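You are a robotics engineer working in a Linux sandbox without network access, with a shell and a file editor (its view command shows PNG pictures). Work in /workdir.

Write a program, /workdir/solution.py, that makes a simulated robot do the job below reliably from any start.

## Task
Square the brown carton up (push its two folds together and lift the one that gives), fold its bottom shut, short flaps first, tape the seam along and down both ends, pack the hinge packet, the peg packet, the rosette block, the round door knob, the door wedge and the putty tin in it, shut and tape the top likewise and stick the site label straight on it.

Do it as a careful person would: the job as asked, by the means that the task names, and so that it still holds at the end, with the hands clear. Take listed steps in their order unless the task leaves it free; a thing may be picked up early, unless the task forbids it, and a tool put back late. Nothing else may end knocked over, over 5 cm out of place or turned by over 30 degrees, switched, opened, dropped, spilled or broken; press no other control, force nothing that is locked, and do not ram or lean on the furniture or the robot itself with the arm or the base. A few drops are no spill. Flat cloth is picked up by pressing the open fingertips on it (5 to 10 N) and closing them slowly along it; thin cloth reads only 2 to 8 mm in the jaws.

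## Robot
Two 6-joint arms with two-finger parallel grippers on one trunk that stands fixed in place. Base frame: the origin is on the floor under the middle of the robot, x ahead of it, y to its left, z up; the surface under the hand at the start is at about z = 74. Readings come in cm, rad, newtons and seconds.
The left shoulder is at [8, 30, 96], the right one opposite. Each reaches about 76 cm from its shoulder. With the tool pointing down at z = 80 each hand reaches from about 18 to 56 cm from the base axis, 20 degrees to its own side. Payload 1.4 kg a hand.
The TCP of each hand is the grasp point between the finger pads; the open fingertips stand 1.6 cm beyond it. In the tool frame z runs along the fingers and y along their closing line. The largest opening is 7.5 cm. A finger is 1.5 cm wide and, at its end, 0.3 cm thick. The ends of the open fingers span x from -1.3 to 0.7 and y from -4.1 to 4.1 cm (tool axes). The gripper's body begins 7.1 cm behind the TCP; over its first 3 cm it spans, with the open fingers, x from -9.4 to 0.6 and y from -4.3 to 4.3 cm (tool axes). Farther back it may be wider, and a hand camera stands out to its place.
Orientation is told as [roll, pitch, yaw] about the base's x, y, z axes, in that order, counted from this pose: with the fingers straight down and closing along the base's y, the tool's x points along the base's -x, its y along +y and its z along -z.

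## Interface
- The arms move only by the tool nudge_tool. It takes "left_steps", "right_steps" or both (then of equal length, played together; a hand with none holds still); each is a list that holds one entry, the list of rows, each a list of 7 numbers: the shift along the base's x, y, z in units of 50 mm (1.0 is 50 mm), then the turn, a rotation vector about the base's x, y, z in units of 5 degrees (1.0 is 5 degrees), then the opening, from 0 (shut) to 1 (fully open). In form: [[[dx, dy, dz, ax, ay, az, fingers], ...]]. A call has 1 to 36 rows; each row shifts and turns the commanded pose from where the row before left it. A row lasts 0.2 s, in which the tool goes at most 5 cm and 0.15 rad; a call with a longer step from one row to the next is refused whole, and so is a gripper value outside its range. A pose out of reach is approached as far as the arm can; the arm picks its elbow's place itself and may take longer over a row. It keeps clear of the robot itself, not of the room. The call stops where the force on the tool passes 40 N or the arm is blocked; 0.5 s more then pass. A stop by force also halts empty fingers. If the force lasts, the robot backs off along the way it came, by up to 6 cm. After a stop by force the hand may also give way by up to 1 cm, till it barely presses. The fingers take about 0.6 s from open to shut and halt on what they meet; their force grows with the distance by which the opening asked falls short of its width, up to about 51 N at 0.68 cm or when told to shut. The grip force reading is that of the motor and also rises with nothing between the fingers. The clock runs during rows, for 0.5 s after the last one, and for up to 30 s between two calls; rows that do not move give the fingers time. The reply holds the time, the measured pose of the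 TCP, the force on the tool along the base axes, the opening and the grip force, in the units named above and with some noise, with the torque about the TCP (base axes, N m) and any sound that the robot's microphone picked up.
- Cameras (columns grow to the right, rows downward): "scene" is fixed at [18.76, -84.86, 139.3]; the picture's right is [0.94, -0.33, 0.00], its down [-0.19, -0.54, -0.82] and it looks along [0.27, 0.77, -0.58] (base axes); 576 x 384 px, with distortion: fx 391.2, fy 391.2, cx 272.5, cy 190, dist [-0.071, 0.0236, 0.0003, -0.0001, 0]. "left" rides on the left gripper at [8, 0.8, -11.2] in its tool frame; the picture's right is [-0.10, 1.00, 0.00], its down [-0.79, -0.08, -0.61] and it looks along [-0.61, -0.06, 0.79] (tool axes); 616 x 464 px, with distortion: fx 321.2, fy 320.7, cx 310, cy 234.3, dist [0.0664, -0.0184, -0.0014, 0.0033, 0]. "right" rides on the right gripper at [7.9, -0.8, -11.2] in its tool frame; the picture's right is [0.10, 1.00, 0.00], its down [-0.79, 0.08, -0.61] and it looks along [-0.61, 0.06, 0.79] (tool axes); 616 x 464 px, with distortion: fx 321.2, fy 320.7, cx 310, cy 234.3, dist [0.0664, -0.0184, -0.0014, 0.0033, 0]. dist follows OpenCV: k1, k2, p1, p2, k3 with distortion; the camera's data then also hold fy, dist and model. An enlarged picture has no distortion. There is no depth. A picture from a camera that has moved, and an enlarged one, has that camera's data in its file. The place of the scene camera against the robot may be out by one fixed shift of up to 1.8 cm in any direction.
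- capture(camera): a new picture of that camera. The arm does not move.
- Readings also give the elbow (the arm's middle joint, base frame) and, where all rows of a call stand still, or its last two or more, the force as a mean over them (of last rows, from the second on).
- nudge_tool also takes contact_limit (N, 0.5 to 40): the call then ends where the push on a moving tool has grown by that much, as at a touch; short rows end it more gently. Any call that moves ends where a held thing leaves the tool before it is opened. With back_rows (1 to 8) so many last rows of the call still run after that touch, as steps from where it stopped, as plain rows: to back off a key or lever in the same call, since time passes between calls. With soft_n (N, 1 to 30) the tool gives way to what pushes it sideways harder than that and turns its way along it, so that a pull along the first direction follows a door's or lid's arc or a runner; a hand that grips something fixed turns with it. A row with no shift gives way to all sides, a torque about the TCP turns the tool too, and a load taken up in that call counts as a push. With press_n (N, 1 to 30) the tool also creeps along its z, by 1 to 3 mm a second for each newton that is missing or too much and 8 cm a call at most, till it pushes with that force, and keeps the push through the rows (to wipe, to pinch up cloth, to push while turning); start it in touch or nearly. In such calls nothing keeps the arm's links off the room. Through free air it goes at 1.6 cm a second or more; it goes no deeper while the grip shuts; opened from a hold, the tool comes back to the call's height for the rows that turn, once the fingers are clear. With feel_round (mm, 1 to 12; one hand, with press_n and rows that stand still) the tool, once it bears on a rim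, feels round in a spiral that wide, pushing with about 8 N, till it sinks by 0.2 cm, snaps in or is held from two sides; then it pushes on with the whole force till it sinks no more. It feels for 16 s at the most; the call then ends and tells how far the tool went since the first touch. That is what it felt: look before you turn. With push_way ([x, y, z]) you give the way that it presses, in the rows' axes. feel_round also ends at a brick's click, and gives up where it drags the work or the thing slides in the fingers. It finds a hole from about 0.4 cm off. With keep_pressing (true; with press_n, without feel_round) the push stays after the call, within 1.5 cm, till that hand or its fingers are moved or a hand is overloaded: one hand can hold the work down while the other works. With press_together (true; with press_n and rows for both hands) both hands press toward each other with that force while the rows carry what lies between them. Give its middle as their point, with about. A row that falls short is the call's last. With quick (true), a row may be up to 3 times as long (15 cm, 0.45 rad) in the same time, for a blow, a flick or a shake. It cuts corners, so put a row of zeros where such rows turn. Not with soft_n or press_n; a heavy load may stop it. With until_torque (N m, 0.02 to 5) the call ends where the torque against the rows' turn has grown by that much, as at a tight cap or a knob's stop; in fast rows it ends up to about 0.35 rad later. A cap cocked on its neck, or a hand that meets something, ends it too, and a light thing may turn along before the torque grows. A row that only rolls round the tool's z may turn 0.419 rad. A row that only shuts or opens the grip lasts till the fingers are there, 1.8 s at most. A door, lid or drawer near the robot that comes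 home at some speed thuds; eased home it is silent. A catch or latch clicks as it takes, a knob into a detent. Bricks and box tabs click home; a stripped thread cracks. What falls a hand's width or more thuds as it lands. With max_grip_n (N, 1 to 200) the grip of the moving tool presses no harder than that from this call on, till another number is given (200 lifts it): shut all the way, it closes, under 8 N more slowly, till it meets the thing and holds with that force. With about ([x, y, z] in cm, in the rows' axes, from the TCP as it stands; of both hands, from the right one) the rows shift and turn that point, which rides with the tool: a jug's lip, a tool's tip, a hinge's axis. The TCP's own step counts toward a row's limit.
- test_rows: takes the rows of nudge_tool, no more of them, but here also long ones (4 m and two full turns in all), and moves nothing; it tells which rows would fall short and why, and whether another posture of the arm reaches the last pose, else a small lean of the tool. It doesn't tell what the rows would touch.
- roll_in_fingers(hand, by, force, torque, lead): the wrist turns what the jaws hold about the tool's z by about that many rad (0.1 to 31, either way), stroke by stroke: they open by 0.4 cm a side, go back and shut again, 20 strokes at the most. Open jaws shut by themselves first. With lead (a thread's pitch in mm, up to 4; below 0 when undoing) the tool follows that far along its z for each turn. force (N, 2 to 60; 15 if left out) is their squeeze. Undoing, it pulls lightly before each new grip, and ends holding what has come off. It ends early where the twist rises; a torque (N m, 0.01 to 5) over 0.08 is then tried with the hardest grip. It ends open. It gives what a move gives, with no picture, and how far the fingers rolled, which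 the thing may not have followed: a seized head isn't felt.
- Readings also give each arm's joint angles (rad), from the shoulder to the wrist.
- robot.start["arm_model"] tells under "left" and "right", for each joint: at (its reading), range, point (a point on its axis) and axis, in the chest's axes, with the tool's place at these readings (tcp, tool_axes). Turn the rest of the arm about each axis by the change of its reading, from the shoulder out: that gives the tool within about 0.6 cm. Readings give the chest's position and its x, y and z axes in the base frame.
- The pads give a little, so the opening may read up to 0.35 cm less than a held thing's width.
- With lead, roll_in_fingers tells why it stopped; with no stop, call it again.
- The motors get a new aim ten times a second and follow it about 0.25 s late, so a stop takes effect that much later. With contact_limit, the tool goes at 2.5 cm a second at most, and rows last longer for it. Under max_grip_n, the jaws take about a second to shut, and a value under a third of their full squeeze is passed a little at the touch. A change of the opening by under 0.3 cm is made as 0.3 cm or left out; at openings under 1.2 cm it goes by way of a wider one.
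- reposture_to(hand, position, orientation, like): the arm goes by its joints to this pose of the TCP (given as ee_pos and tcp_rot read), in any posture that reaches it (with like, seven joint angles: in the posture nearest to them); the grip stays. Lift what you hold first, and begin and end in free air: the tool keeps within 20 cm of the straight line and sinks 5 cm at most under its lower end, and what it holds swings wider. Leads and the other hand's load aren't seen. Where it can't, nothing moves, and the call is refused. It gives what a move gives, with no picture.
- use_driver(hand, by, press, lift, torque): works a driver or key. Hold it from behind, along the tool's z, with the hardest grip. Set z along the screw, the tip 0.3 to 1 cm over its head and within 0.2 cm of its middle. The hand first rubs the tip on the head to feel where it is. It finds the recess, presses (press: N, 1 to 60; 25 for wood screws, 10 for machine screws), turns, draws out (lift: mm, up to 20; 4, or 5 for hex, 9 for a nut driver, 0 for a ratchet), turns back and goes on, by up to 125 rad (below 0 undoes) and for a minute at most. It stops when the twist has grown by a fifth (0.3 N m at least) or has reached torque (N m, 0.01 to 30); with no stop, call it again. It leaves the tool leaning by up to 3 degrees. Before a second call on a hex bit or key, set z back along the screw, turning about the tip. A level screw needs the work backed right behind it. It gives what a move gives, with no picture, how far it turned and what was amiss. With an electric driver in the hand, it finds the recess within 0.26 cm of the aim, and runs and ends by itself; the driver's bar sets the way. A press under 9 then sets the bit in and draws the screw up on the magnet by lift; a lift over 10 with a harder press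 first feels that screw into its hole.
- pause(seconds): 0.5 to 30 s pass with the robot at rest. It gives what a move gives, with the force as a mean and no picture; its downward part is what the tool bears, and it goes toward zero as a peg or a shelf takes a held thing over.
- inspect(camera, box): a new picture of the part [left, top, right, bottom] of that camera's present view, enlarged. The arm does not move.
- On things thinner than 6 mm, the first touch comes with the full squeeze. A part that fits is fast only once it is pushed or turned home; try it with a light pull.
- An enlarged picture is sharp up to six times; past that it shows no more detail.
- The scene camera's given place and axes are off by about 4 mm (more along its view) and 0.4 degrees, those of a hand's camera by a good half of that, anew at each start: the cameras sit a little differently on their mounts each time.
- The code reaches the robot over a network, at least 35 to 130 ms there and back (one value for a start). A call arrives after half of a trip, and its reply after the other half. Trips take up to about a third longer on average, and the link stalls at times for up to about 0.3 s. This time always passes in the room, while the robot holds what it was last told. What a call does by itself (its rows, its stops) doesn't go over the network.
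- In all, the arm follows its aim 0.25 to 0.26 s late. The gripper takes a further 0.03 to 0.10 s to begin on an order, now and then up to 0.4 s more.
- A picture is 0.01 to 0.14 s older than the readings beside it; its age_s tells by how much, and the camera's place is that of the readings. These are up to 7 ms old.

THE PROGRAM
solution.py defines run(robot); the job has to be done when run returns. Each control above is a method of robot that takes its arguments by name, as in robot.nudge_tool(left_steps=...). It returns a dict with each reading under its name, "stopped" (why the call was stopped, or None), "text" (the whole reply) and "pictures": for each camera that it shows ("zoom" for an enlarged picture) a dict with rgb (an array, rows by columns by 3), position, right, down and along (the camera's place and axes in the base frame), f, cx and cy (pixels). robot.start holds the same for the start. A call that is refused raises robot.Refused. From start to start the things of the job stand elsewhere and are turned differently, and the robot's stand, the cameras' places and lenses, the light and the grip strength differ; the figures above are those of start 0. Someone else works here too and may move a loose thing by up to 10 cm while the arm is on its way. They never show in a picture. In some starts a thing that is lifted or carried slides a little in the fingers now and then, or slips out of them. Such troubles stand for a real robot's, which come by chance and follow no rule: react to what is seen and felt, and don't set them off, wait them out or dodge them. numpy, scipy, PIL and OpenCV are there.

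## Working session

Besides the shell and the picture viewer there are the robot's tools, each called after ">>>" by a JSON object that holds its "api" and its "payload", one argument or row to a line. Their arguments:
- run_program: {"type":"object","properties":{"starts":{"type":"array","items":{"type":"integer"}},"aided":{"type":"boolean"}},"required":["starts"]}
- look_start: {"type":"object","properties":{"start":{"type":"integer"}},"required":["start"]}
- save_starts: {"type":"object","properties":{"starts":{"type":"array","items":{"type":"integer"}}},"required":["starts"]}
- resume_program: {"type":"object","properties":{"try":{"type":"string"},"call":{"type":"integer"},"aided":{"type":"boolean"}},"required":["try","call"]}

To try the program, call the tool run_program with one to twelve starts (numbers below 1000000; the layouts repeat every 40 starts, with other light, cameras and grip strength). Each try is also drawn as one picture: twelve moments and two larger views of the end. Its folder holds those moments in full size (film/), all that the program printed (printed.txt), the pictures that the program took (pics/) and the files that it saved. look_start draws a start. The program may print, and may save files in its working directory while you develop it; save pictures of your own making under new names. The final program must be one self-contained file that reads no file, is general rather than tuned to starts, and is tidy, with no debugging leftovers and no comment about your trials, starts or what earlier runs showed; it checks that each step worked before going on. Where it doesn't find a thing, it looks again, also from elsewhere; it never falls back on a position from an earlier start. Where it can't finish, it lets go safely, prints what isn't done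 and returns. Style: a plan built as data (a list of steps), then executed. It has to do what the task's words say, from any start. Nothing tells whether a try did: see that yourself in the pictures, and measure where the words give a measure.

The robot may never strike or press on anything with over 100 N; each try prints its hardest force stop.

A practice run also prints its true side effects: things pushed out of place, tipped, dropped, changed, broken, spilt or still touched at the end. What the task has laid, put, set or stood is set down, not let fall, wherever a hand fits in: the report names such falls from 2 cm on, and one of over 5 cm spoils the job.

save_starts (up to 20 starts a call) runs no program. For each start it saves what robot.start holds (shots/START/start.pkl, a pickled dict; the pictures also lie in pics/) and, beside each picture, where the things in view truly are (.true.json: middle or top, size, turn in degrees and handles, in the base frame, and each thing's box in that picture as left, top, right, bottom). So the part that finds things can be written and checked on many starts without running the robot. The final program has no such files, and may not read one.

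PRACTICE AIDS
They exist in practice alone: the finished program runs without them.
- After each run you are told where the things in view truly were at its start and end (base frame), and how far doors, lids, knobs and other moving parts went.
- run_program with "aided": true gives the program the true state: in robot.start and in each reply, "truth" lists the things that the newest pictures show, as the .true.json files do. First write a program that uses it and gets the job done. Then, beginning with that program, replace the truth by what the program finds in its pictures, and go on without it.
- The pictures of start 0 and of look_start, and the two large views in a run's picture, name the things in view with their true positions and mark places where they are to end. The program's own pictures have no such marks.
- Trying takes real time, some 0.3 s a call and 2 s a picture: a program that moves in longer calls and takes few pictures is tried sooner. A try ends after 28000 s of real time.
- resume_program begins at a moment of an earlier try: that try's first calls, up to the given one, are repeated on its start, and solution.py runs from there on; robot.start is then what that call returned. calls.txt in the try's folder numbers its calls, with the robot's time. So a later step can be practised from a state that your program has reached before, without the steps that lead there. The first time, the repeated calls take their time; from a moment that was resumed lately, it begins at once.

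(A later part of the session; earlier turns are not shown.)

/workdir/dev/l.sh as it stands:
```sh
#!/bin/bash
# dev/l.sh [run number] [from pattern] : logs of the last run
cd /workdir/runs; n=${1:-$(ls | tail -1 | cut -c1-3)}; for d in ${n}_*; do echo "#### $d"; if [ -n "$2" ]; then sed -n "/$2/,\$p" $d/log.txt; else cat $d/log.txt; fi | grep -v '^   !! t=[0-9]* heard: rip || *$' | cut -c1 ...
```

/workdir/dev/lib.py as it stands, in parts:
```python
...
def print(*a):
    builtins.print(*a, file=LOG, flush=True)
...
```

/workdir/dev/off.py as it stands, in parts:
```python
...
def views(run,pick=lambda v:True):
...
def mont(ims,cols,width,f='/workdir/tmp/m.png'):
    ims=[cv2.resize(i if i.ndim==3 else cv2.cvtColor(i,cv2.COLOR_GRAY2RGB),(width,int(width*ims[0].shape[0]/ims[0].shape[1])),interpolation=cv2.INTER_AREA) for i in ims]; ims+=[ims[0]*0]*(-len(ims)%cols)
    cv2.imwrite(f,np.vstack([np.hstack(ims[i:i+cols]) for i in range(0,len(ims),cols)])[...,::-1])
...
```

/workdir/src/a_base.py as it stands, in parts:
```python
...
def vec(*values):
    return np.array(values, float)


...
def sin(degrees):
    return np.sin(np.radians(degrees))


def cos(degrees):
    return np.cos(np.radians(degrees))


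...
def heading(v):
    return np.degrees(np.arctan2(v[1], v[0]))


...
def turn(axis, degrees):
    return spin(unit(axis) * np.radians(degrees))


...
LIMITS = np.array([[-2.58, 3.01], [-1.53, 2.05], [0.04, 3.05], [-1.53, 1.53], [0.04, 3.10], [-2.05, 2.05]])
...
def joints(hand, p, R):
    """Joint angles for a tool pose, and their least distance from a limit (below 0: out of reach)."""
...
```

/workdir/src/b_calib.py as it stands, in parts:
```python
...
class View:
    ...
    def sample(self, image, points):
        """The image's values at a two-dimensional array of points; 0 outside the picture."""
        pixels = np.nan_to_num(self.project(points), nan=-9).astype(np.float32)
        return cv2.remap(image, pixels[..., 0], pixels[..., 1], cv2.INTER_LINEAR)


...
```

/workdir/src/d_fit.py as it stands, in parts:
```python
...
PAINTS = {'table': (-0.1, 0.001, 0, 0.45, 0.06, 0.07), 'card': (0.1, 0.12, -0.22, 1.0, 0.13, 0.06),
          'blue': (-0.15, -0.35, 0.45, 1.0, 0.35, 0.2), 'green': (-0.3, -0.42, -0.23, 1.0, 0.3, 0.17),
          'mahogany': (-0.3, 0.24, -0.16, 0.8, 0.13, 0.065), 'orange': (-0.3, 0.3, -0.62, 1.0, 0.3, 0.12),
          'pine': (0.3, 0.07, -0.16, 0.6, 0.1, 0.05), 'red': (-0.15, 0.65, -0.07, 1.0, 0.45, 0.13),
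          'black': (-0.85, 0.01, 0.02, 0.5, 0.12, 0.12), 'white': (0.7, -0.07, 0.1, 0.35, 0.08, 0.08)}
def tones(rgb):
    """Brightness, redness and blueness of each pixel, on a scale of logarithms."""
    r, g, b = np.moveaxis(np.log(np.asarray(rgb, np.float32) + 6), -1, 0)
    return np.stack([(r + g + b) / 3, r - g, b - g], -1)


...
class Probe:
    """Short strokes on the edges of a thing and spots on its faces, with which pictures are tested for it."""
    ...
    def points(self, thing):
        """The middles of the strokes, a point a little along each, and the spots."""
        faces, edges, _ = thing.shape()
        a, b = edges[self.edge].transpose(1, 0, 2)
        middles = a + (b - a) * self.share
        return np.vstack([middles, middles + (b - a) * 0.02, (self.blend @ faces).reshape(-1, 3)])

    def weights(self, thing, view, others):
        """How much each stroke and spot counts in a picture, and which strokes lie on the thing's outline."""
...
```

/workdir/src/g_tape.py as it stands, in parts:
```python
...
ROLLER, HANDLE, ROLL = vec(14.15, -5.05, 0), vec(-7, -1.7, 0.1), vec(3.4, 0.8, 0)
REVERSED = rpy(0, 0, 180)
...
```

```bash
cd /workdir; W=190 dev/l.sh
```

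```text
#### 076_start0
== 0 calibrate t=53.6 call=35 cpu=10
tf [-1.76  0.11  0.29] edges [ 22. -69.  56.]
   seen xy=[41.8 -4.2] yaw=0 skew=-88 up=[0 0 0 0] m=0.33[  0.66   0.98 577.63] | err [0. 0.] 0 sk 0 fl [0 0 0 0] lo [0 0 0 0]
== 1 take_stock t=53.6 call=35 cpu=20
park 3.47 [ 24.44 -63.48  76.9 ] 8
   seen gun [ 44.5 -34.9] 7 m=0.17[ 0.41  0.76 66.8 ] | err [0.2 0. ] 2
   seen gun [ 44.8 -35.1] 7 m=0.18[ 0.45  0.76 39.23] | err [ 0.5 -0.2] 2
   <taken> t=87  centre err [-0.5  0.1 -0. ] rot [ 0. -0. -1.]
   <over> t=94  centre err [-0.5  0.2 -0.8] rot [ 0. -0. -1.]
   <laid>  off [ 0.2 -0.3  0. ] yaw 0.29 tilt 0
== 2 park_gun t=98.8 call=51 cpu=3
   seen xy=[42.1 -4.3] yaw=-0 skew=-88 up=[0 0 0 0] m=0.34[ 0.74  0.98 55.88] | err [ 0.3 -0.1] -0 sk 0 fl [0 0 0 0] lo [0 0 0 0]
   seen xy=[43.8 -3.9] yaw=1 skew=-88 up=[0 0 0 0] m=0.32[  0.56   0.98 254.42] | err [-0.1  0.1] -0 sk 0 fl [0 0 0 0] lo [0 0 0 0]
   seen xy=[44.3 -4. ] yaw=1 skew=-88 up=[0 0 0 0] m=0.33[ 0.71  0.97 50.27] | err [0.4 0.1] -0 sk 0 fl [0 0 0 0] lo [0 0 0 0]
   seen xy=[44.3 -3.9] yaw=1 skew=-88 up=[0 0 0 0] m=0.33[  0.64   0.98 252.05] | err [0. 0.] 0 sk 0 fl [0 0 0 0] lo [0 0 0 0]
== 3 bring_carton t=131.0 call=67 cpu=8
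   seen xy=[44.4 -4.2] yaw=0 skew=-88 up=[0 0 0 0] m=0.31[  0.58   0.97 148.74] | err [ 0.2 -0.3] -0 sk 0 fl [0 0 0 0] lo [0 0 0 0]
ledge -0.25 0.75
pressed 0.25
leaned 0.14
   <40> t=159 xy=[45.  -1.7] yaw=1 skew=-55 up=[0 0 0 0] lo=[0 0 0 0] op 0.0 5.02
   <90> t=162 xy=[44.8  5.1] yaw=2 skew=-3 up=[0 0 0 0] lo=[0 0 0 0] op 0.0 5.0
   <139> t=165 xy=[44.7 11.5] yaw=2 skew=45 up=[0 0 0 0] lo=[0 0 0 0] op 0.0 5.0
   seen xy=[44.8  3.1] yaw=2 skew=-17 up=[-1  1  0 -4] m=0.24[  0.59   0.84 230.12] | err [-0.1 -0. ] 0 sk -1 fl [-1  1  0 -4] lo [0 0 0 0]
== 4 square_up t=176.6 call=90 cpu=6
   <at> t=185 xy=[44.9  3.1] yaw=2 skew=-16 up=[0 0 0 0] lo=[0 0 0 0] op 5.3 7.48
   <lifted> t=187 xy=[43.6  3.1] yaw=2 skew=-16 up=[ 0  0  0 -1] lo=[0 0 0 0] DZ=3.0 TILT=15 op 3.4 7.48
   <pinch> t=189 xy=[43.4  3.1] yaw=2 skew=-16 up=[ 0  0  0 -2] lo=[0 0 0 0] DZ=3.6 TILT=18 op 0.27 7.48
   <down> t=194 xy=[40.4  3.8] yaw=-0 skew=-27 up=[0 0 0 4] lo=[0 0 0 0] DZ=5.6 TILT=90 op 0.27 7.48
   seen xy=[40.8  3.7] yaw=-1 skew=-26 up=[-1  1  1  2] m=0.04[  0.5    0.52 239.8 ] | err [ 0.4 -0.1] -1 sk 0 fl [-1  1  1  1] lo [0 0 2 0]
== 5 stand_up t=202.5 call=102 cpu=3
   <racked> t=215 xy=[38.6  0.2] yaw=-12 skew=40 up=[2 1 0 1] lo=[0 0 0 0] op 0.26 0.27
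   <creased> t=220 xy=[38.6  0.7] yaw=2 skew=-2 up=[ 2 -1  0  0] lo=[0 0 0 0] op 0.26 0.27
   <creased> t=224 xy=[38.7 -0.1] yaw=1 skew=-1 up=[0 1 0 0] lo=[0 0 0 0] op 0.26 0.27
   seen xy=[38.9 -0.1] yaw=1 skew=-2 up=[ 6 11  2  1] m=0.08[  0.5    0.59 199.28] | err [0.3 0.1] 1 sk -0 fl [5 2 2 0] lo [0 0 0 0]
== 6 true_up t=228.9 call=114 cpu=3
   <over> t=243 xy=[38.3 -0.4] yaw=4 skew=-2 up=[164 164   2   1] lo=[0 0 0 0] op 7.5 7.5
   seen xy=[38.5 -0.1] yaw=3 skew=-2 up=[103 101   3   0] m=0.09[  0.45   0.61 192.42] | err [0.1 0.2] -0 sk -0 fl [ 7  5  3 -1] lo [0 0 0 0]
== 7 fold_short_flaps t=247.8 call=121 cpu=3
   <pinch> t=258 xy=[38.1 -0.3] yaw=3 skew=-2 up=[96 96 -1  0] lo=[0 0 0 0] op 0.27 0.27
   <48> t=261 xy=[38.6 -5.2] yaw=-0 skew=-2 up=[96 96 46 48] lo=[0 0 0 0] op 0.27 0.27
   <near> t=262 xy=[38.6 -5.3] yaw=-1 skew=-1 up=[96 96 58 48] lo=[0 0 0 0] op 0.27 0.27
   <trap> t=263 xy=[38.6 -5.4] yaw=-0 skew=-2 up=[96 96 59 55] lo=[0 0 0 0] op 0.27 0.37
   <out> t=266 xy=[38.5 -5.3] yaw=-1 skew=-2 up=[96 96 60 55] lo=[0 0 0 0] op 0.94 0.41
   <straddle> t=271 xy=[38.3 -5.2] yaw=-0 skew=-1 up=[96 96 74 65] lo=[0 0 0 0] op 5.76 0.27
   <right out> t=274 xy=[38.1 -5.3] yaw=0 skew=-2 up=[96 96 79 69] lo=[0 0 0 0] op 5.75 0.88
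   seen xy=[37.9 -5.8] yaw=0 skew=-0 up=[ 90  93  92 124] m=0.12[  0.33   0.73 118.9 ] | err [ 0.1 -0.5] -0 sk 1 fl [-9 -2  2 35] lo [0 0 0 0]
== 8 fold_long_flaps t=278.9 call=136 cpu=2
   seen gun [ 25.1 -64.1] 11 m=0.19[ 0.39  0.79 64.11] | err [ 0.4 -0.4] 3
   seen gun [ 24.7 -63.9] 8 m=0.12[ 0.35  0.68 38.25] | err [ 0.  -0.1] -1
   <taken> t=296  centre err [ 0.   0.2 -0. ] rot [-0.  0. -1.]
   <near> t=306  centre err [ 0.  -0.2  1.1] rot [-1.  3. -1.] roller [  0.2 -14.5  -4.4] P [ 2.  0. -2.] xy=[37.8 -5.3] yaw=0 skew=-1 up=[100  93  91  89] lo=[0 0 0 0]
   <touch> t=308  centre err [-0.   0.3  1.2] rot [-0.  3.  1.] roller [ -0.4 -13.1  -5.4] P [-2.  4.  2.] xy=[37.8 -5.3] yaw=0 skew=-1 up=[100  93  91  89] lo=[0 0 0 0]
   !! t=316 heard: rip, rip, rip || 
   <top> t=316  centre err [-0.3  0.   1.1] rot [-1.  4.  0.] roller [-0.3 -1.2  0.9] P [ 0.  1. -7.] xy=[37.8 -5.3] yaw=0 skew=-1 up=[100  93  91  90] lo=[0 0 0 0]
   !! t=330 heard: rip, rip, rip || 
   <end> t=330  centre err [-0.1 -0.1  1.2] rot [-1.  3.  1.] roller [-0.2 12.9  1.7] P [ 0. -0.  0.] xy=[38.  -5.2] yaw=0 skew=-1 up=[100  96  91  90] lo=[0 0 0 0]
   <cut> t=331  centre err [-0.1 -0.   1.2] rot [-1.  4.  1.] roller [-0.1 16.3  1.1] P [ 0. -0.  0.] xy=[38.  -5.2] yaw=0 skew=-1 up=[100  96  91  90] lo=[0 0 0 0]
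   <cut> t=333  centre err [-0.1 -0.   1.2] rot [-1.  3.  1.] roller [-0.4 16.  -2.2] P [ 1.  0. -0.] xy=[38.  -5.2] yaw=0 skew=-1 up=[100  96  91  90] lo=[0 0 0 0]
   <cut> t=334  centre err [ 0.  -0.2  1.3] rot [-1.  3.  1.] roller [-0.  16.4 -4.1] P [-1.  0.  0.] xy=[38.  -5.2] yaw=0 skew=-1 up=[100  96  91  90] lo=[0 0 0 0]
   <cut> t=335  centre err [ 0.1 -0.2  1.3] rot [-1.  3.  1.] roller [-0.1 16.6 -3.9] P [-1.  0. -0.] xy=[38.  -5.3] yaw=0 skew=-1 up=[100  96  91  90] lo=[0 0 0 0]
   <cut> t=336  centre err [ 0.1 -0.2  1.3] rot [-1.  3.  1.] roller [-0.1 16.9 -3.1] P [-1.  0.  0.] xy=[38.  -5.3] yaw=0 skew=-1 up=[100  96  91  90] lo=[0 0 0 0]
   !! t=338 heard: snap || 
   <cut> t=338  centre err [ 0.1 -0.1  1.3] rot [-1.  3.  1.] roller [ 0.2 17.3 -2.4] P [-0.  0.  0.] xy=[38.  -5.3] yaw=0 skew=-1 up=[100  96  91  90] lo=[0 0 0 0]
   <over> t=350  centre err [-0.3  0.3 -0.3] rot [-0.  1.  0.]
   <laid>  off [ 0.1 -0.4  0. ] yaw 0.29 tilt 0
   seen xy=[37.8 -5.3] yaw=0 skew=-0 up=[ 91  94 102 109] m=0.11[  0.48   0.65 162.08] | err [-0.1 -0. ] -0 sk 1 fl [-9 -1 11 20] lo [0 0 0 0]
== 9 tape_seam t=361.9 call=169 cpu=5
   <swivel> t=374 xy=[39.7 -4.5] yaw=-77 skew=-1 up=[96 99 90 91] lo=[0 0 0 0] op 0.0 0.0
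   seen xy=[39.9 -4.2] yaw=103 skew=-1 up=[ 90  93 102 110] m=0.14[  0.37   0.72 190.06] | err [0.2 0.3] 0 sk 0 fl [-9 -3 12 20] lo [0 0 0 0]
   <swivel> t=388 xy=[40.2 -4.7] yaw=-177 skew=-1 up=[99 96 91 90] lo=[0 0 0 0] op 0.0 0.0
   seen xy=[40.4 -4.5] yaw=3 skew=-1 up=[ 92  94 102 114] m=0.10[  0.42   0.63 166.24] | err [0.2 0.3] 0 sk -0 fl [-4 -4 12 23] lo [0 0 0 0]
== 10 turn_round t=392.1 call=183 cpu=6
== 11 hold_down t=399.5 call=187 cpu=0
   seen gun [ 25.1 -64.2] 12 m=0.17[ 0.38  0.78 65.32] | err [ 0.5 -0.3] 3
   seen gun [ 24.7 -64. ] 10 m=0.10[ 0.31  0.7  38.89] | err [ 0.1 -0.2] 2
   <taken> t=415  centre err [-0.   0.4 -0. ] rot [ 0. -0.  1.]
   <near> t=425  centre err [-0.1 -0.   1.1] rot [-1.  3. -0.] roller [ -0.  -14.8  -4.6] P [ 2.  1. -2.] xy=[40.2 -4.7] yaw=3 skew=-1 up=[96 94 90 91] lo=[0 0 0 0]
   <touch> t=428  centre err [-0.2  0.3  1.2] rot [-0.  3.  1.] roller [ -0.  -13.7  -5.1] P [-3.  4.  2.] xy=[40.2 -4.7] yaw=3 skew=-1 up=[96 94 90 91] lo=[0 0 0 0]
   !! t=435 heard: rip, rip, rip, rip || 
   <top> t=435  centre err [-0.4  0.   1.1] rot [-1.  3.  1.] roller [-0.4 -1.4  0.9] P [-0.  1. -7.] xy=[40.3 -4.7] yaw=3 skew=-1 up=[96 94 90 91] lo=[0 0 0 0]
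   !! t=448 heard: rip, rip, rip || 
   <end> t=448  centre err [-0.1 -0.2  1.2] rot [-1.  3.  1.] roller [-0.6 12.4  1.2] P [-0.  0.  1.] xy=[40.3 -5.7] yaw=4 skew=-1 up=[96 97 90 91] lo=[0 0 0 0]
   <cut> t=449  centre err [-0.1 -0.2  1.2] rot [-1.  3.  1.] roller [-0.4 16.5  0.8] P [ 0. -0.  0.] xy=[40.3 -5.7] yaw=4 skew=-1 up=[96 97 90 91] lo=[0 0 0 0]
   <cut> t=451  centre err [-0.1 -0.1  1.2] rot [-1.  3.  1.] roller [-0.7 16.2 -2.4] P [ 1.  0. -0.] xy=[40.3 -5.8] yaw=4 skew=-1 up=[96 94 90 91] lo=[0 0 0 0]
   <cut> t=452  centre err [ 0.1 -0.3  1.3] rot [-0.  3.  1.] roller [-0.5 16.1 -4.5] P [-0.  0.  1.] xy=[40.3 -5.7] yaw=4 skew=-1 up=[96 97 90 91] lo=[0 0 0 0]
   <cut> t=453  centre err [ 0.  -0.2  1.3] rot [-1.  3.  1.] roller [-0.4 16.2 -4.2] P [-0.  0.  0.] xy=[40.3 -5.7] yaw=4 skew=-1 up=[96 97 90 91] lo=[0 0 0 0]
   <cut> t=454  centre err [ 0.1 -0.2  1.3] rot [-1.  3.  1.] roller [-0.3 16.6 -3.6] P [-1.  0.  0.] xy=[40.3 -5.7] yaw=4 skew=-1 up=[96 97 90 91] lo=[0 0 0 0]
   <cut> t=456  centre err [ 0.1 -0.1  1.4] rot [-0.  2.  1.] roller [-0.5 16.9 -2.8] P [-0.  0.  0.] xy=[40.3 -5.7] yaw=4 skew=-1 up=[96 97 90 91] lo=[0 0 0 0]
FAILED in 12 tape_seam t=456 Trouble('the tape is not cut')  | require:28 < tape_seam:1613
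[fail] t=456 l p=[19.2 48.1 98.7] dp=[-0.1 -0.1 -0.2] dR=[-0.  0.  0.] P=[-0.1 -0.2  0.7] op=4.9 gf=0.0
[fail] t=456 r p=[ 39.7   5.  110.6] dp=[ 0.1 -0.3  0.4] dR=[ 1. -0. -1.] P=[-0.4  0.   0.2] op=2.18 gf=51.4
#### 076_start1
== 0 calibrate t=59.4 call=35 cpu=13
tf [-0.   -0.08  1.14] edges [ 33. -63.  61.]
   seen xy=[52.6  0.1] yaw=9 skew=-88 up=[0 0 0 0] m=0.31[  0.55   0.96 547.96] | err [0. 0.] 0 sk 0 fl [0 0 0 0] lo [0 0 0 0]
   seen feeder [ 54.6 -48.4] -19 m=0.27[  0.5    0.92 222.68] | err [ 1.  -0.4] 0
== 1 take_stock t=59.4 call=35 cpu=23
park 4.36 [ 38.87 -36.8   76.9 ] 46
   seen gun [ 54.4 -28.9] 0 m=0.18[ 0.48  0.77 54.2 ] | err [0.4 0. ] 3
   seen gun [ 54.3 -29. ] -1 m=0.20[ 0.54  0.78 38.8 ] | err [ 0.3 -0.1] 2
   <taken> t=98  centre err [-0.3 -0.   0. ] rot [-0.  0. -1.]
   <over> t=105  centre err [-0.2  0.4 -0.3] rot [-0.  1. -0.]
   <laid>  off [ 0.5 -0.3  0. ] yaw -0.86 tilt 0
== 2 park_gun t=109.7 call=51 cpu=3
== 3 bring_carton t=109.7 call=51 cpu=0
   seen xy=[52.8 -0.1] yaw=9 skew=-88 up=[0 0 0 0] m=0.32[  0.6    0.97 143.64] | err [ 0.2 -0.2] -0 sk 0 fl [0 0 0 0] lo [0 0 0 0]
ledge -0.26 0.82
pressed 0.25
leaned 0.21
   <40> t=136 xy=[52.8  2.5] yaw=10 skew=-58 up=[0 0 0 0] lo=[0 0 0 0] op 0.0 5.02
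   <90> t=139 xy=[51.7  9.2] yaw=10 skew=-3 up=[0 0 0 0] lo=[0 0 0 0] op 0.0 5.02
   <139> t=143 xy=[50.5 15.6] yaw=10 skew=45 up=[0 0 0 0] lo=[0 0 0 0] op 0.0 4.98
   seen xy=[52.   7.4] yaw=10 skew=-17 up=[ 0 -1  2 -2] m=0.22[  0.5    0.83 235.81] | err [-0.  0.] -0 sk -1 fl [ 0 -1  0 -2] lo [0 0 0 0]
== 4 square_up t=152.8 call=71 cpu=6
   <at> t=162 xy=[52.   7.4] yaw=10 skew=-16 up=[0 0 0 0] lo=[0 0 0 0] op 5.28 7.49
   <lifted> t=164 xy=[50.6  7.3] yaw=10 skew=-16 up=[ 0  0  0 -1] lo=[0 0 0 0] DZ=3.0 TILT=15 op 3.38 7.49
   <pinch> t=166 xy=[50.4  7.3] yaw=10 skew=-15 up=[ 0  0  0 -2] lo=[0 0 0 0] DZ=3.7 TILT=18 op 0.27 7.49
   <down> t=171 xy=[44.2  4.5] yaw=-0 skew=-34 up=[0 0 0 3] lo=[0 0 0 0] DZ=6.2 TILT=90 op 0.27 7.49
   seen xy=[44.3  4.3] yaw=-1 skew=-35 up=[3 3 0 1] m=0.05[  0.44   0.55 250.02] | err [ 0.1 -0.1] -0 sk -2 fl [3 3 0 0] lo [0 0 2 0]
== 5 stand_up t=180.0 call=83 cpu=3
   <racked> t=193 xy=[42.2 -0. ] yaw=-13 skew=41 up=[2 0 0 0] lo=[0 0 0 0] op 0.27 0.27
   <creased> t=198 xy=[42.2  0.4] yaw=1 skew=-2 up=[ 2 -1  0  0] lo=[0 0 0 0] op 0.27 0.27
   <creased> t=203 xy=[42.4 -0.1] yaw=1 skew=-2 up=[0 1 0 0] lo=[0 0 0 0] op 0.27 0.27
   seen xy=[42.4  0.1] yaw=1 skew=-3 up=[11 13 -3  4] m=0.08[  0.48   0.6  202.65] | err [0.1 0.4] 0 sk -1 fl [10  4 -3  3] lo [0 0 0 0] DZ=-0.4 TILT=1
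== 6 true_up t=208.0 call=95 cpu=3
   <over> t=222 xy=[42.3 -0.1] yaw=2 skew=-2 up=[164 164  -3   4] lo=[1 0 0 0] DZ=-0.4 TILT=1 op 7.49 7.45
   seen xy=[42.4 -0.6] yaw=2 skew=0 up=[104  99  -2   2] m=0.09[  0.38   0.62 193.81] | err [ 0.2 -0.5] -1 sk 2 fl [ 8  3 -2  2] lo [1 0 0 0] DZ=-0.4 TILT=1
== 7 fold_short_flaps t=227.6 call=102 cpu=3
   <pinch> t=238 xy=[42.1 -0.2] yaw=1 skew=-0 up=[96 96  1 -2] lo=[0 0 0 0] DZ=-0.3 TILT=1 op 0.27 0.27
   <48> t=241 xy=[41.8 -4.5] yaw=-1 skew=0 up=[96 96 48 44] lo=[0 0 0 0] DZ=-0.4 TILT=2 op 0.27 0.27
   <near> t=242 xy=[41.9 -4.5] yaw=-1 skew=0 up=[96 96 60 45] lo=[0 0 0 0] DZ=-0.4 TILT=2 op 0.27 0.27
   <trap> t=244 xy=[41.9 -4.4] yaw=-0 skew=-2 up=[96 96 61 58] lo=[0 0 0 0] DZ=-0.4 TILT=2 op 0.27 0.27
   <out> t=246 xy=[41.3 -3.6] yaw=1 skew=-2 up=[96 96 65 61] lo=[0 0 0 0] DZ=-0.4 TILT=2 op 0.99 0.27
   <straddle> t=251 xy=[41.1 -3.6] yaw=2 skew=-2 up=[96 96 72 63] lo=[0 0 0 0] DZ=-0.4 TILT=1 op 5.7 0.27
   <right out> t=254 xy=[41.  -4.4] yaw=0 skew=-2 up=[96 96 76 66] lo=[0 0 0 0] DZ=-0.4 TILT=1 op 5.7 0.8
   seen xy=[40.8 -4.6] yaw=-1 skew=-0 up=[ 90  85  94 109] m=0.15[ 0.51  0.71 87.6 ] | err [-0.1 -0.4] -1 sk 2 fl [ -6 -10   4  19] lo [-1  0  0  0] DZ=-0.5 TILT=2
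== 8 fold_long_flaps t=258.7 call=117 cpu=2
   seen gun [ 39.7 -37.1] 47 m=0.21[ 0.45  0.81 68.15] | err [0.3 0. ] 2
   seen gun [ 39.9 -36.9] 46 m=-0.08[ 0.16  0.66 39.73] | err [0.6 0.2] 0
   seen gun [ 39.8 -36.8] 48 m=0.21[ 0.46  0.82 67.67] | err [0.4 0.3] 3
   <taken> t=293  centre err [-0.4  0.2  0. ] rot [-0.  1. -1.]
   <near> t=305  centre err [-0.4 -0.1  0.1] rot [-1.  3. -1.] roller [  1.1 -14.9  -3.9] P [ 6.  2. -5.] xy=[41.  -4.2] yaw=-0 skew=-2 up=[96 85 90 90] lo=[-1  0  0  0] DZ=-0.4 TILT=2
   <touch> t=307  centre err [-0.4  0.5  0.1] rot [-0.  3.  1.] roller [  0.8 -13.3  -4.7] P [ 1.  5. -1.] xy=[41.  -4.2] yaw=0 skew=-2 up=[96 85 90 90] lo=[-1  0  0  0] DZ=-0.4 TILT=2
   !! t=314 heard: rip, rip, rip, rip || 
   <top> t=314  centre err [-0.6  0.3  0.1] rot [-1.  3. -0.] roller [ 0.2 -1.6  0.7] P [-0.  1. -6.] xy=[41.  -4.2] yaw=-0 skew=-2 up=[96 85 90 90] lo=[-1  0  0  0] DZ=-0.4 TILT=2
   !! t=328 heard: rip, rip, rip || 
   <end> t=328  centre err [-0.5  0.4 -0. ] rot [-1.  3.  0.] roller [ 0.6 12.6  2. ] P [1. 0. 0.] xy=[41.  -4.2] yaw=-0 skew=-2 up=[96 96 90 90] lo=[0 0 0 0] DZ=-0.4 TILT=2
   <cut> t=330  centre err [-0.4  0.3 -0. ] rot [-0.  3. -0.] roller [ 0.7 16.6  1.4] P [ 0. -0.  0.] xy=[41.  -4.2] yaw=-0 skew=-2 up=[96 96 90 90] lo=[0 0 0 0] DZ=-0.4 TILT=2
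   <cut> t=331  centre err [-0.5  0.3 -0.1] rot [-0.  3. -0.] roller [ 0.7 16.6 -1.8] P [ 1.  0. -1.] xy=[41.  -4.2] yaw=-0 skew=-2 up=[96 96 90 90] lo=[0 0 0 0] DZ=-0.4 TILT=2
   <cut> t=333  centre err [-0.5  0.1  0.2] rot [-0.  3.  1.] roller [ 0.6 16.4 -3.7] P [ 0.  0. -0.] xy=[41.  -4.2] yaw=-0 skew=-2 up=[96 96 90 90] lo=[0 0 0 0] DZ=-0.4 TILT=2
   <cut> t=334  centre err [-0.5  0.2  0.1] rot [-1.  3.  1.] roller [ 0.8 16.5 -3.4] P [ 0.  0. -0.] xy=[41.  -4.2] yaw=-0 skew=-2 up=[96 96 90 90] lo=[0 0 0 0] DZ=-0.4 TILT=2
   <cut> t=335  centre err [-0.5  0.1  0.1] rot [-1.  3.  0.] roller [ 0.8 16.8 -2.8] P [ 1.  1. -1.] xy=[41.  -4.2] yaw=-0 skew=-2 up=[96 96 90 90] lo=[0 0 0 0] DZ=-0.4 TILT=2
   <cut> t=336  centre err [-0.5  0.1  0.1] rot [-1.  3.  0.] roller [ 0.6 17.4 -1.9] P [ 1.  1. -1.] xy=[41.  -4.2] yaw=-0 skew=-2 up=[96 96 90 90] lo=[0 0 0 0] DZ=-0.4 TILT=2
FAILED in 9 tape_seam t=336 Trouble('the tape is not cut')  | require:28 < tape_seam:1613
[fail] t=336 l p=[19.7 48.6 98.8] dp=[ 0.4  0.3 -0. ] dR=[ 1. -1.  2.] P=[-0.1  0.4 -1.6] op=4.75 gf=0.1
[fail] t=336 r p=[ 40.6   5.2 110.6] dp=[-0.1  0.   0.5] dR=[ 2. -1. -0.] P=[ 0.8  0.5 -0.5] op=2.17 gf=54.0
#### 076_start7
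== 0 calibrate t=53.9 call=35 cpu=9
tf [-0.1  -0.21 -0.96] edges [ 19. -50.  74.]
   seen xy=[38.7 14.6] yaw=-1 skew=-88 up=[0 0 0 0] m=0.31[  0.61   0.96 627.12] | err [0. 0.] 0 sk 0 fl [0 0 0 0] lo [0 0 0 0]
== 1 take_stock t=53.9 call=35 cpu=31
park 5.0 [ 55.22 -33.14  76.9 ] 58
   seen gun [ 40.5 -15.8] 2 m=0.18[ 0.57  0.75 55.92] | err [-0.   0.3] -2
   seen gun [ 41.2 -15.8] 5 m=0.14[ 0.37  0.71 36.76] | err [0.6 0.3] 1
   <taken> t=96  centre err [-0.6 -0.2  0. ] rot [-0.  1. -0.]
   <over> t=103  centre err [-0.7 -0.   0.2] rot [-0.  2. -0.]
   <laid>  off [ 0.7 -0.9  0. ] yaw -4.96 tilt 0
== 2 park_gun t=107.9 call=51 cpu=3
   seen xy=[38.7 15.1] yaw=-2 skew=-88 up=[0 0 0 0] m=0.28[  0.46   0.96 112.71] | err [0.  0.4] -2 sk 0 fl [0 0 0 0] lo [0 0 0 0]
   seen xy=[38.9 12. ] yaw=1 skew=-88 up=[0 0 0 0] m=0.29[  0.49   0.95 253.26] | err [-0.1  0. ] 0 sk 0 fl [0 0 0 0] lo [0 0 0 0]
   seen xy=[38.6 12.9] yaw=-1 skew=-88 up=[0 0 0 0] m=0.28[  0.46   0.94 112.66] | err [-0.5  0.9] -1 sk 0 fl [0 0 0 0] lo [0 0 0 0]
   seen xy=[39.2  9.6] yaw=2 skew=-88 up=[0 0 0 0] m=0.29[  0.47   0.95 251.83] | err [-0.3 -0.1] 0 sk 0 fl [0 0 0 0] lo [0 0 0 0]
   seen xy=[40.   9.6] yaw=2 skew=-88 up=[0 0 0 0] m=0.34[ 0.8   0.98 54.49] | err [ 0.4 -0.1] 0 sk 0 fl [0 0 0 0] lo [0 0 0 0]
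   seen xy=[42.2 10.2] yaw=5 skew=-88 up=[0 0 0 0] m=0.24[  0.42   0.96 249.07] | err [-0.4 -0.2] 0 sk 0 fl [0 0 0 0] lo [0 0 0 0]
   seen xy=[42.9 10.4] yaw=5 skew=-88 up=[0 0 0 0] m=0.32[ 0.78  0.94 53.83] | err [ 0.3 -0. ] -0 sk 0 fl [0 0 0 0] lo [0 0 0 0]
   seen xy=[42.3 10. ] yaw=5 skew=-88 up=[0 0 0 0] m=0.29[  0.47   0.96 257.33] | err [-0.4 -0.4] -0 sk 0 fl [0 0 0 0] lo [0 0 0 0]
FAILED in 3 bring_carton t=171 Trouble('the flat carton is out of the way of the hands')  | bring_carton:1188
[fail] t=171 l p=[31.3 30.8 98.6] dp=[0.3 0.3 0.3] dR=[ 1. -1.  1.] P=[-0.9 -0.2  1.3] op=7.49 gf=0.0
[fail] t=171 r p=[31.4 -8.8 98.4] dp=[0.4 0.6 0.1] dR=[ 1. -1. -0.] P=[-0.5 -0.8  1.7] op=7.49 gf=0.0
```

View /workdir/runs/076_start0/film.png

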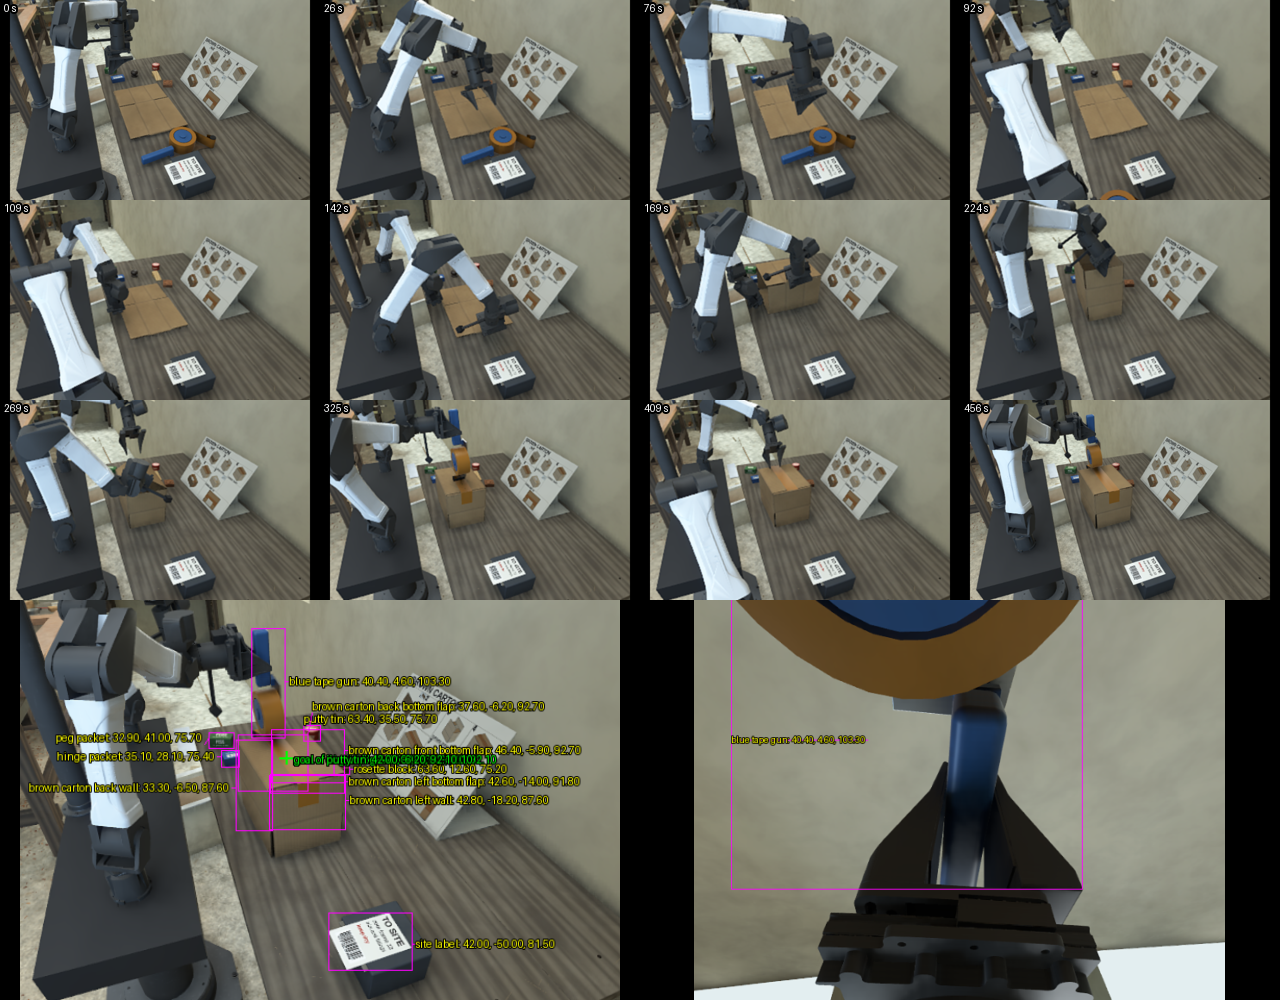

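```bash
cd /workdir && cat > tmp/b.py <<'E'
import sys; sys.path.insert(0,'/workdir/dev')
from off import *
V,D=views('076_start0',lambda v:v.tag in('tape_seam','turn_round') and getattr(v,'name','')=='carton')
print([(v.tag,v.camera,v.t) for v in V])
mont([v.rgb[::-1,::-1][190:,130:490] for v in V],3,400)
E
python3 tmp/b.py
```

```text
[('tape_seam', 'left', 361.9), ('tape_seam', 'right', 361.9), ('turn_round', 'left', 377.7), ('turn_round', 'right', 377.7), ('turn_round', 'left', 392.1), ('turn_round', 'right', 392.1)]
```

View /workdir/tmp/m.png

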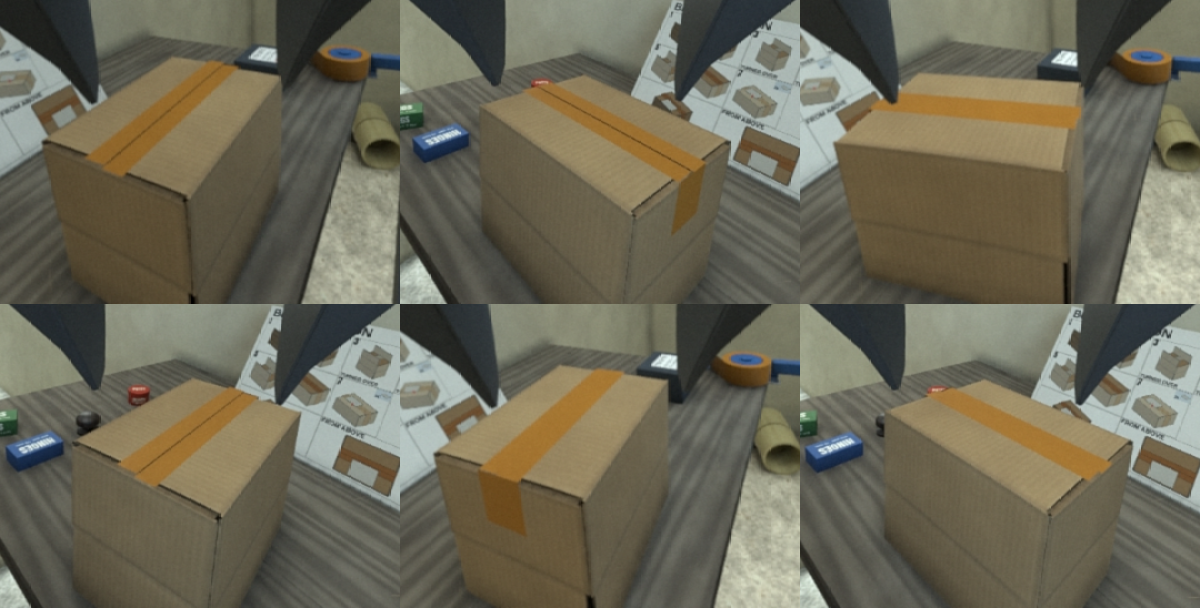

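```bash
cd /workdir && cat > tmp/b.py <<'E'
import sys; sys.path.insert(0,'/workdir/dev')
from off import *
import collections
for r in ('076_start0','076_start1'):
    V,D=views(r,lambda v:getattr(v,'name','')=='carton' and v.tag in('square_up','stand_up','true_up','fold_short_flaps'))
    R=collections.defaultdict(list)
    for v in V[2:]:
        f=v.found; pr=Probe(f); _,w,_=pr.weights(f,v,[]); P=pr.points(f)[2*len(pr.edge):]
        col=tones(v.sample(cv2.GaussianBlur(v.rgb,(0,0),1),P[None])[0])-v.table
        R[v.camera]+=list(np.c_[col,w][w>0])
    for h,a in R.items():
        a=np.array(a); off=(a[:,:3]-PAINTS['card'][:3])@turn(X,heading(PAINTS['card'][1:3]))
        idx=np.random.default_rng(0).choice(len(a),4000,p=a[:,3]/a[:,3].sum())
        print(r,h,[np.percentile(off[idx,i],[5,20,50,80,95]).round(2) for i in range(3)])
E
python3 tmp/b.py; grep -n "" runs/076_start7/calls.txt | sed -n '70,80p' | cut -c1-200
```

```text
076_start0 left [array([-0.83, -0.42, -0.18, -0.03,  0.21]), array([-0.13, -0.11, -0.04,  0.02,  0.05]), array([-0.01,  0.  ,  0.01,  0.02,  0.03])]
076_start0 right [array([-0.45, -0.19, -0.07,  0.1 ,  0.29]), array([-0.17, -0.15, -0.13, -0.1 , -0.04]), array([-0.02, -0.01, -0.  ,  0.01,  0.02])]
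076_start1 left [array([-1.02, -0.45, -0.16,  0.02,  0.22]), array([-0.17, -0.1 , -0.06,  0.02,  0.04]), array([-0.01, -0.01,  0.  ,  0.01,  0.02])]
076_start1 right [array([-0.46, -0.23, -0.02,  0.09,  0.19]), array([-0.17, -0.15, -0.12, -0.07, -0.04]), array([-0.03, -0.02, -0.01,  0.  ,  0.01])]
70:70 138.7 s capture
71:71 138.9 s capture
72:72 143.9 s nudge_tool
73:73 144.1 s capture
74:74 147.4 s nudge_tool
75:75 148.4 s nudge_tool
76:76 149.4 s nudge_tool
77:77 152.4 s nudge_tool
78:78 155.1 s nudge_tool
79:79 155.2 s capture
80:80 155.4 s capture
```

```bash
cd /workdir && cat > tmp/b.py <<'E'
import sys; sys.path.insert(0,'/workdir/dev')
from off import *
axes=REVERSED.T; shift=-axes@HANDLE
for top in (92.8,84.6):
  for x,y0 in ((38,-5),(38,0),(45,-5),(45,0)):
    s=f'{top} {x} {y0}: '
    for y,z in ((-13.4,-5.5),(12,1.2),(14.6,-2)):
        for L in (-15,-5,5,15,25):
            u,v=Y*sin(L)-Z*cos(L),-Y*cos(L)-Z*sin(L); A=np.column_stack([u,v,np.cross(u,v)]); R=A@axes.T
            q,m=joints('right',vec(x,y0+y,top+z)-A@ROLLER-R@shift,R); s+=f'{m:.2f}({np.argmin(np.minimum(q-LIMITS[:,0],LIMITS[:,1]-q))+1}) '
        s+='| '
    print(s)
E
python3 tmp/b.py
```

```text
92.8 38 -5: 0.49(3) 0.43(3) 0.37(3) 0.31(3) 0.23(3) | 0.32(5) 0.36(5) 0.41(5) 0.47(5) 0.54(5) | 0.30(5) 0.34(5) 0.38(5) 0.43(5) 0.49(5) | 
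92.8 38 0: 0.59(3) 0.51(3) 0.42(3) 0.33(3) 0.23(3) | 0.28(5) 0.32(5) 0.36(5) 0.40(5) 0.46(5) | 0.27(5) 0.30(5) 0.33(5) 0.37(5) 0.42(5) | 
92.8 45 -5: 0.65(3) 0.58(3) 0.52(3) 0.46(3) 0.40(3) | 0.46(5) 0.51(5) 0.57(5) 0.65(5) 0.72(5) | 0.44(5) 0.48(5) 0.54(5) 0.60(5) 0.67(5) | 
92.8 45 0: 0.75(3) 0.66(3) 0.57(3) 0.48(3) 0.40(3) | 0.41(5) 0.46(5) 0.51(5) 0.56(5) 0.63(5) | 0.39(5) 0.43(5) 0.48(5) 0.53(5) 0.58(5) | 
84.6 38 -5: 0.25(3) 0.16(3) 0.09(3) 0.02(3) -0.03(3) | 0.32(5) 0.36(5) 0.41(5) 0.47(5) 0.53(3) | 0.30(5) 0.34(5) 0.38(5) 0.43(5) 0.49(5) | 
84.6 38 0: 0.38(3) 0.26(3) 0.16(3) 0.06(3) -0.03(3) | 0.28(5) 0.32(5) 0.36(5) 0.40(5) 0.46(5) | 0.27(5) 0.30(5) 0.33(5) 0.37(5) 0.42(5) | 
84.6 45 -5: 0.44(3) 0.36(3) 0.30(3) 0.24(3) 0.21(3) | 0.46(5) 0.51(5) 0.57(5) 0.65(5) 0.66(4) | 0.44(5) 0.48(5) 0.54(5) 0.60(5) 0.53(4) | 
84.6 45 0: 0.52(4) 0.45(3) 0.36(3) 0.28(3) 0.21(3) | 0.41(5) 0.46(5) 0.51(5) 0.56(5) 0.63(5) | 0.39(5) 0.43(5) 0.48(5) 0.53(5) 0.58(5) | 
```

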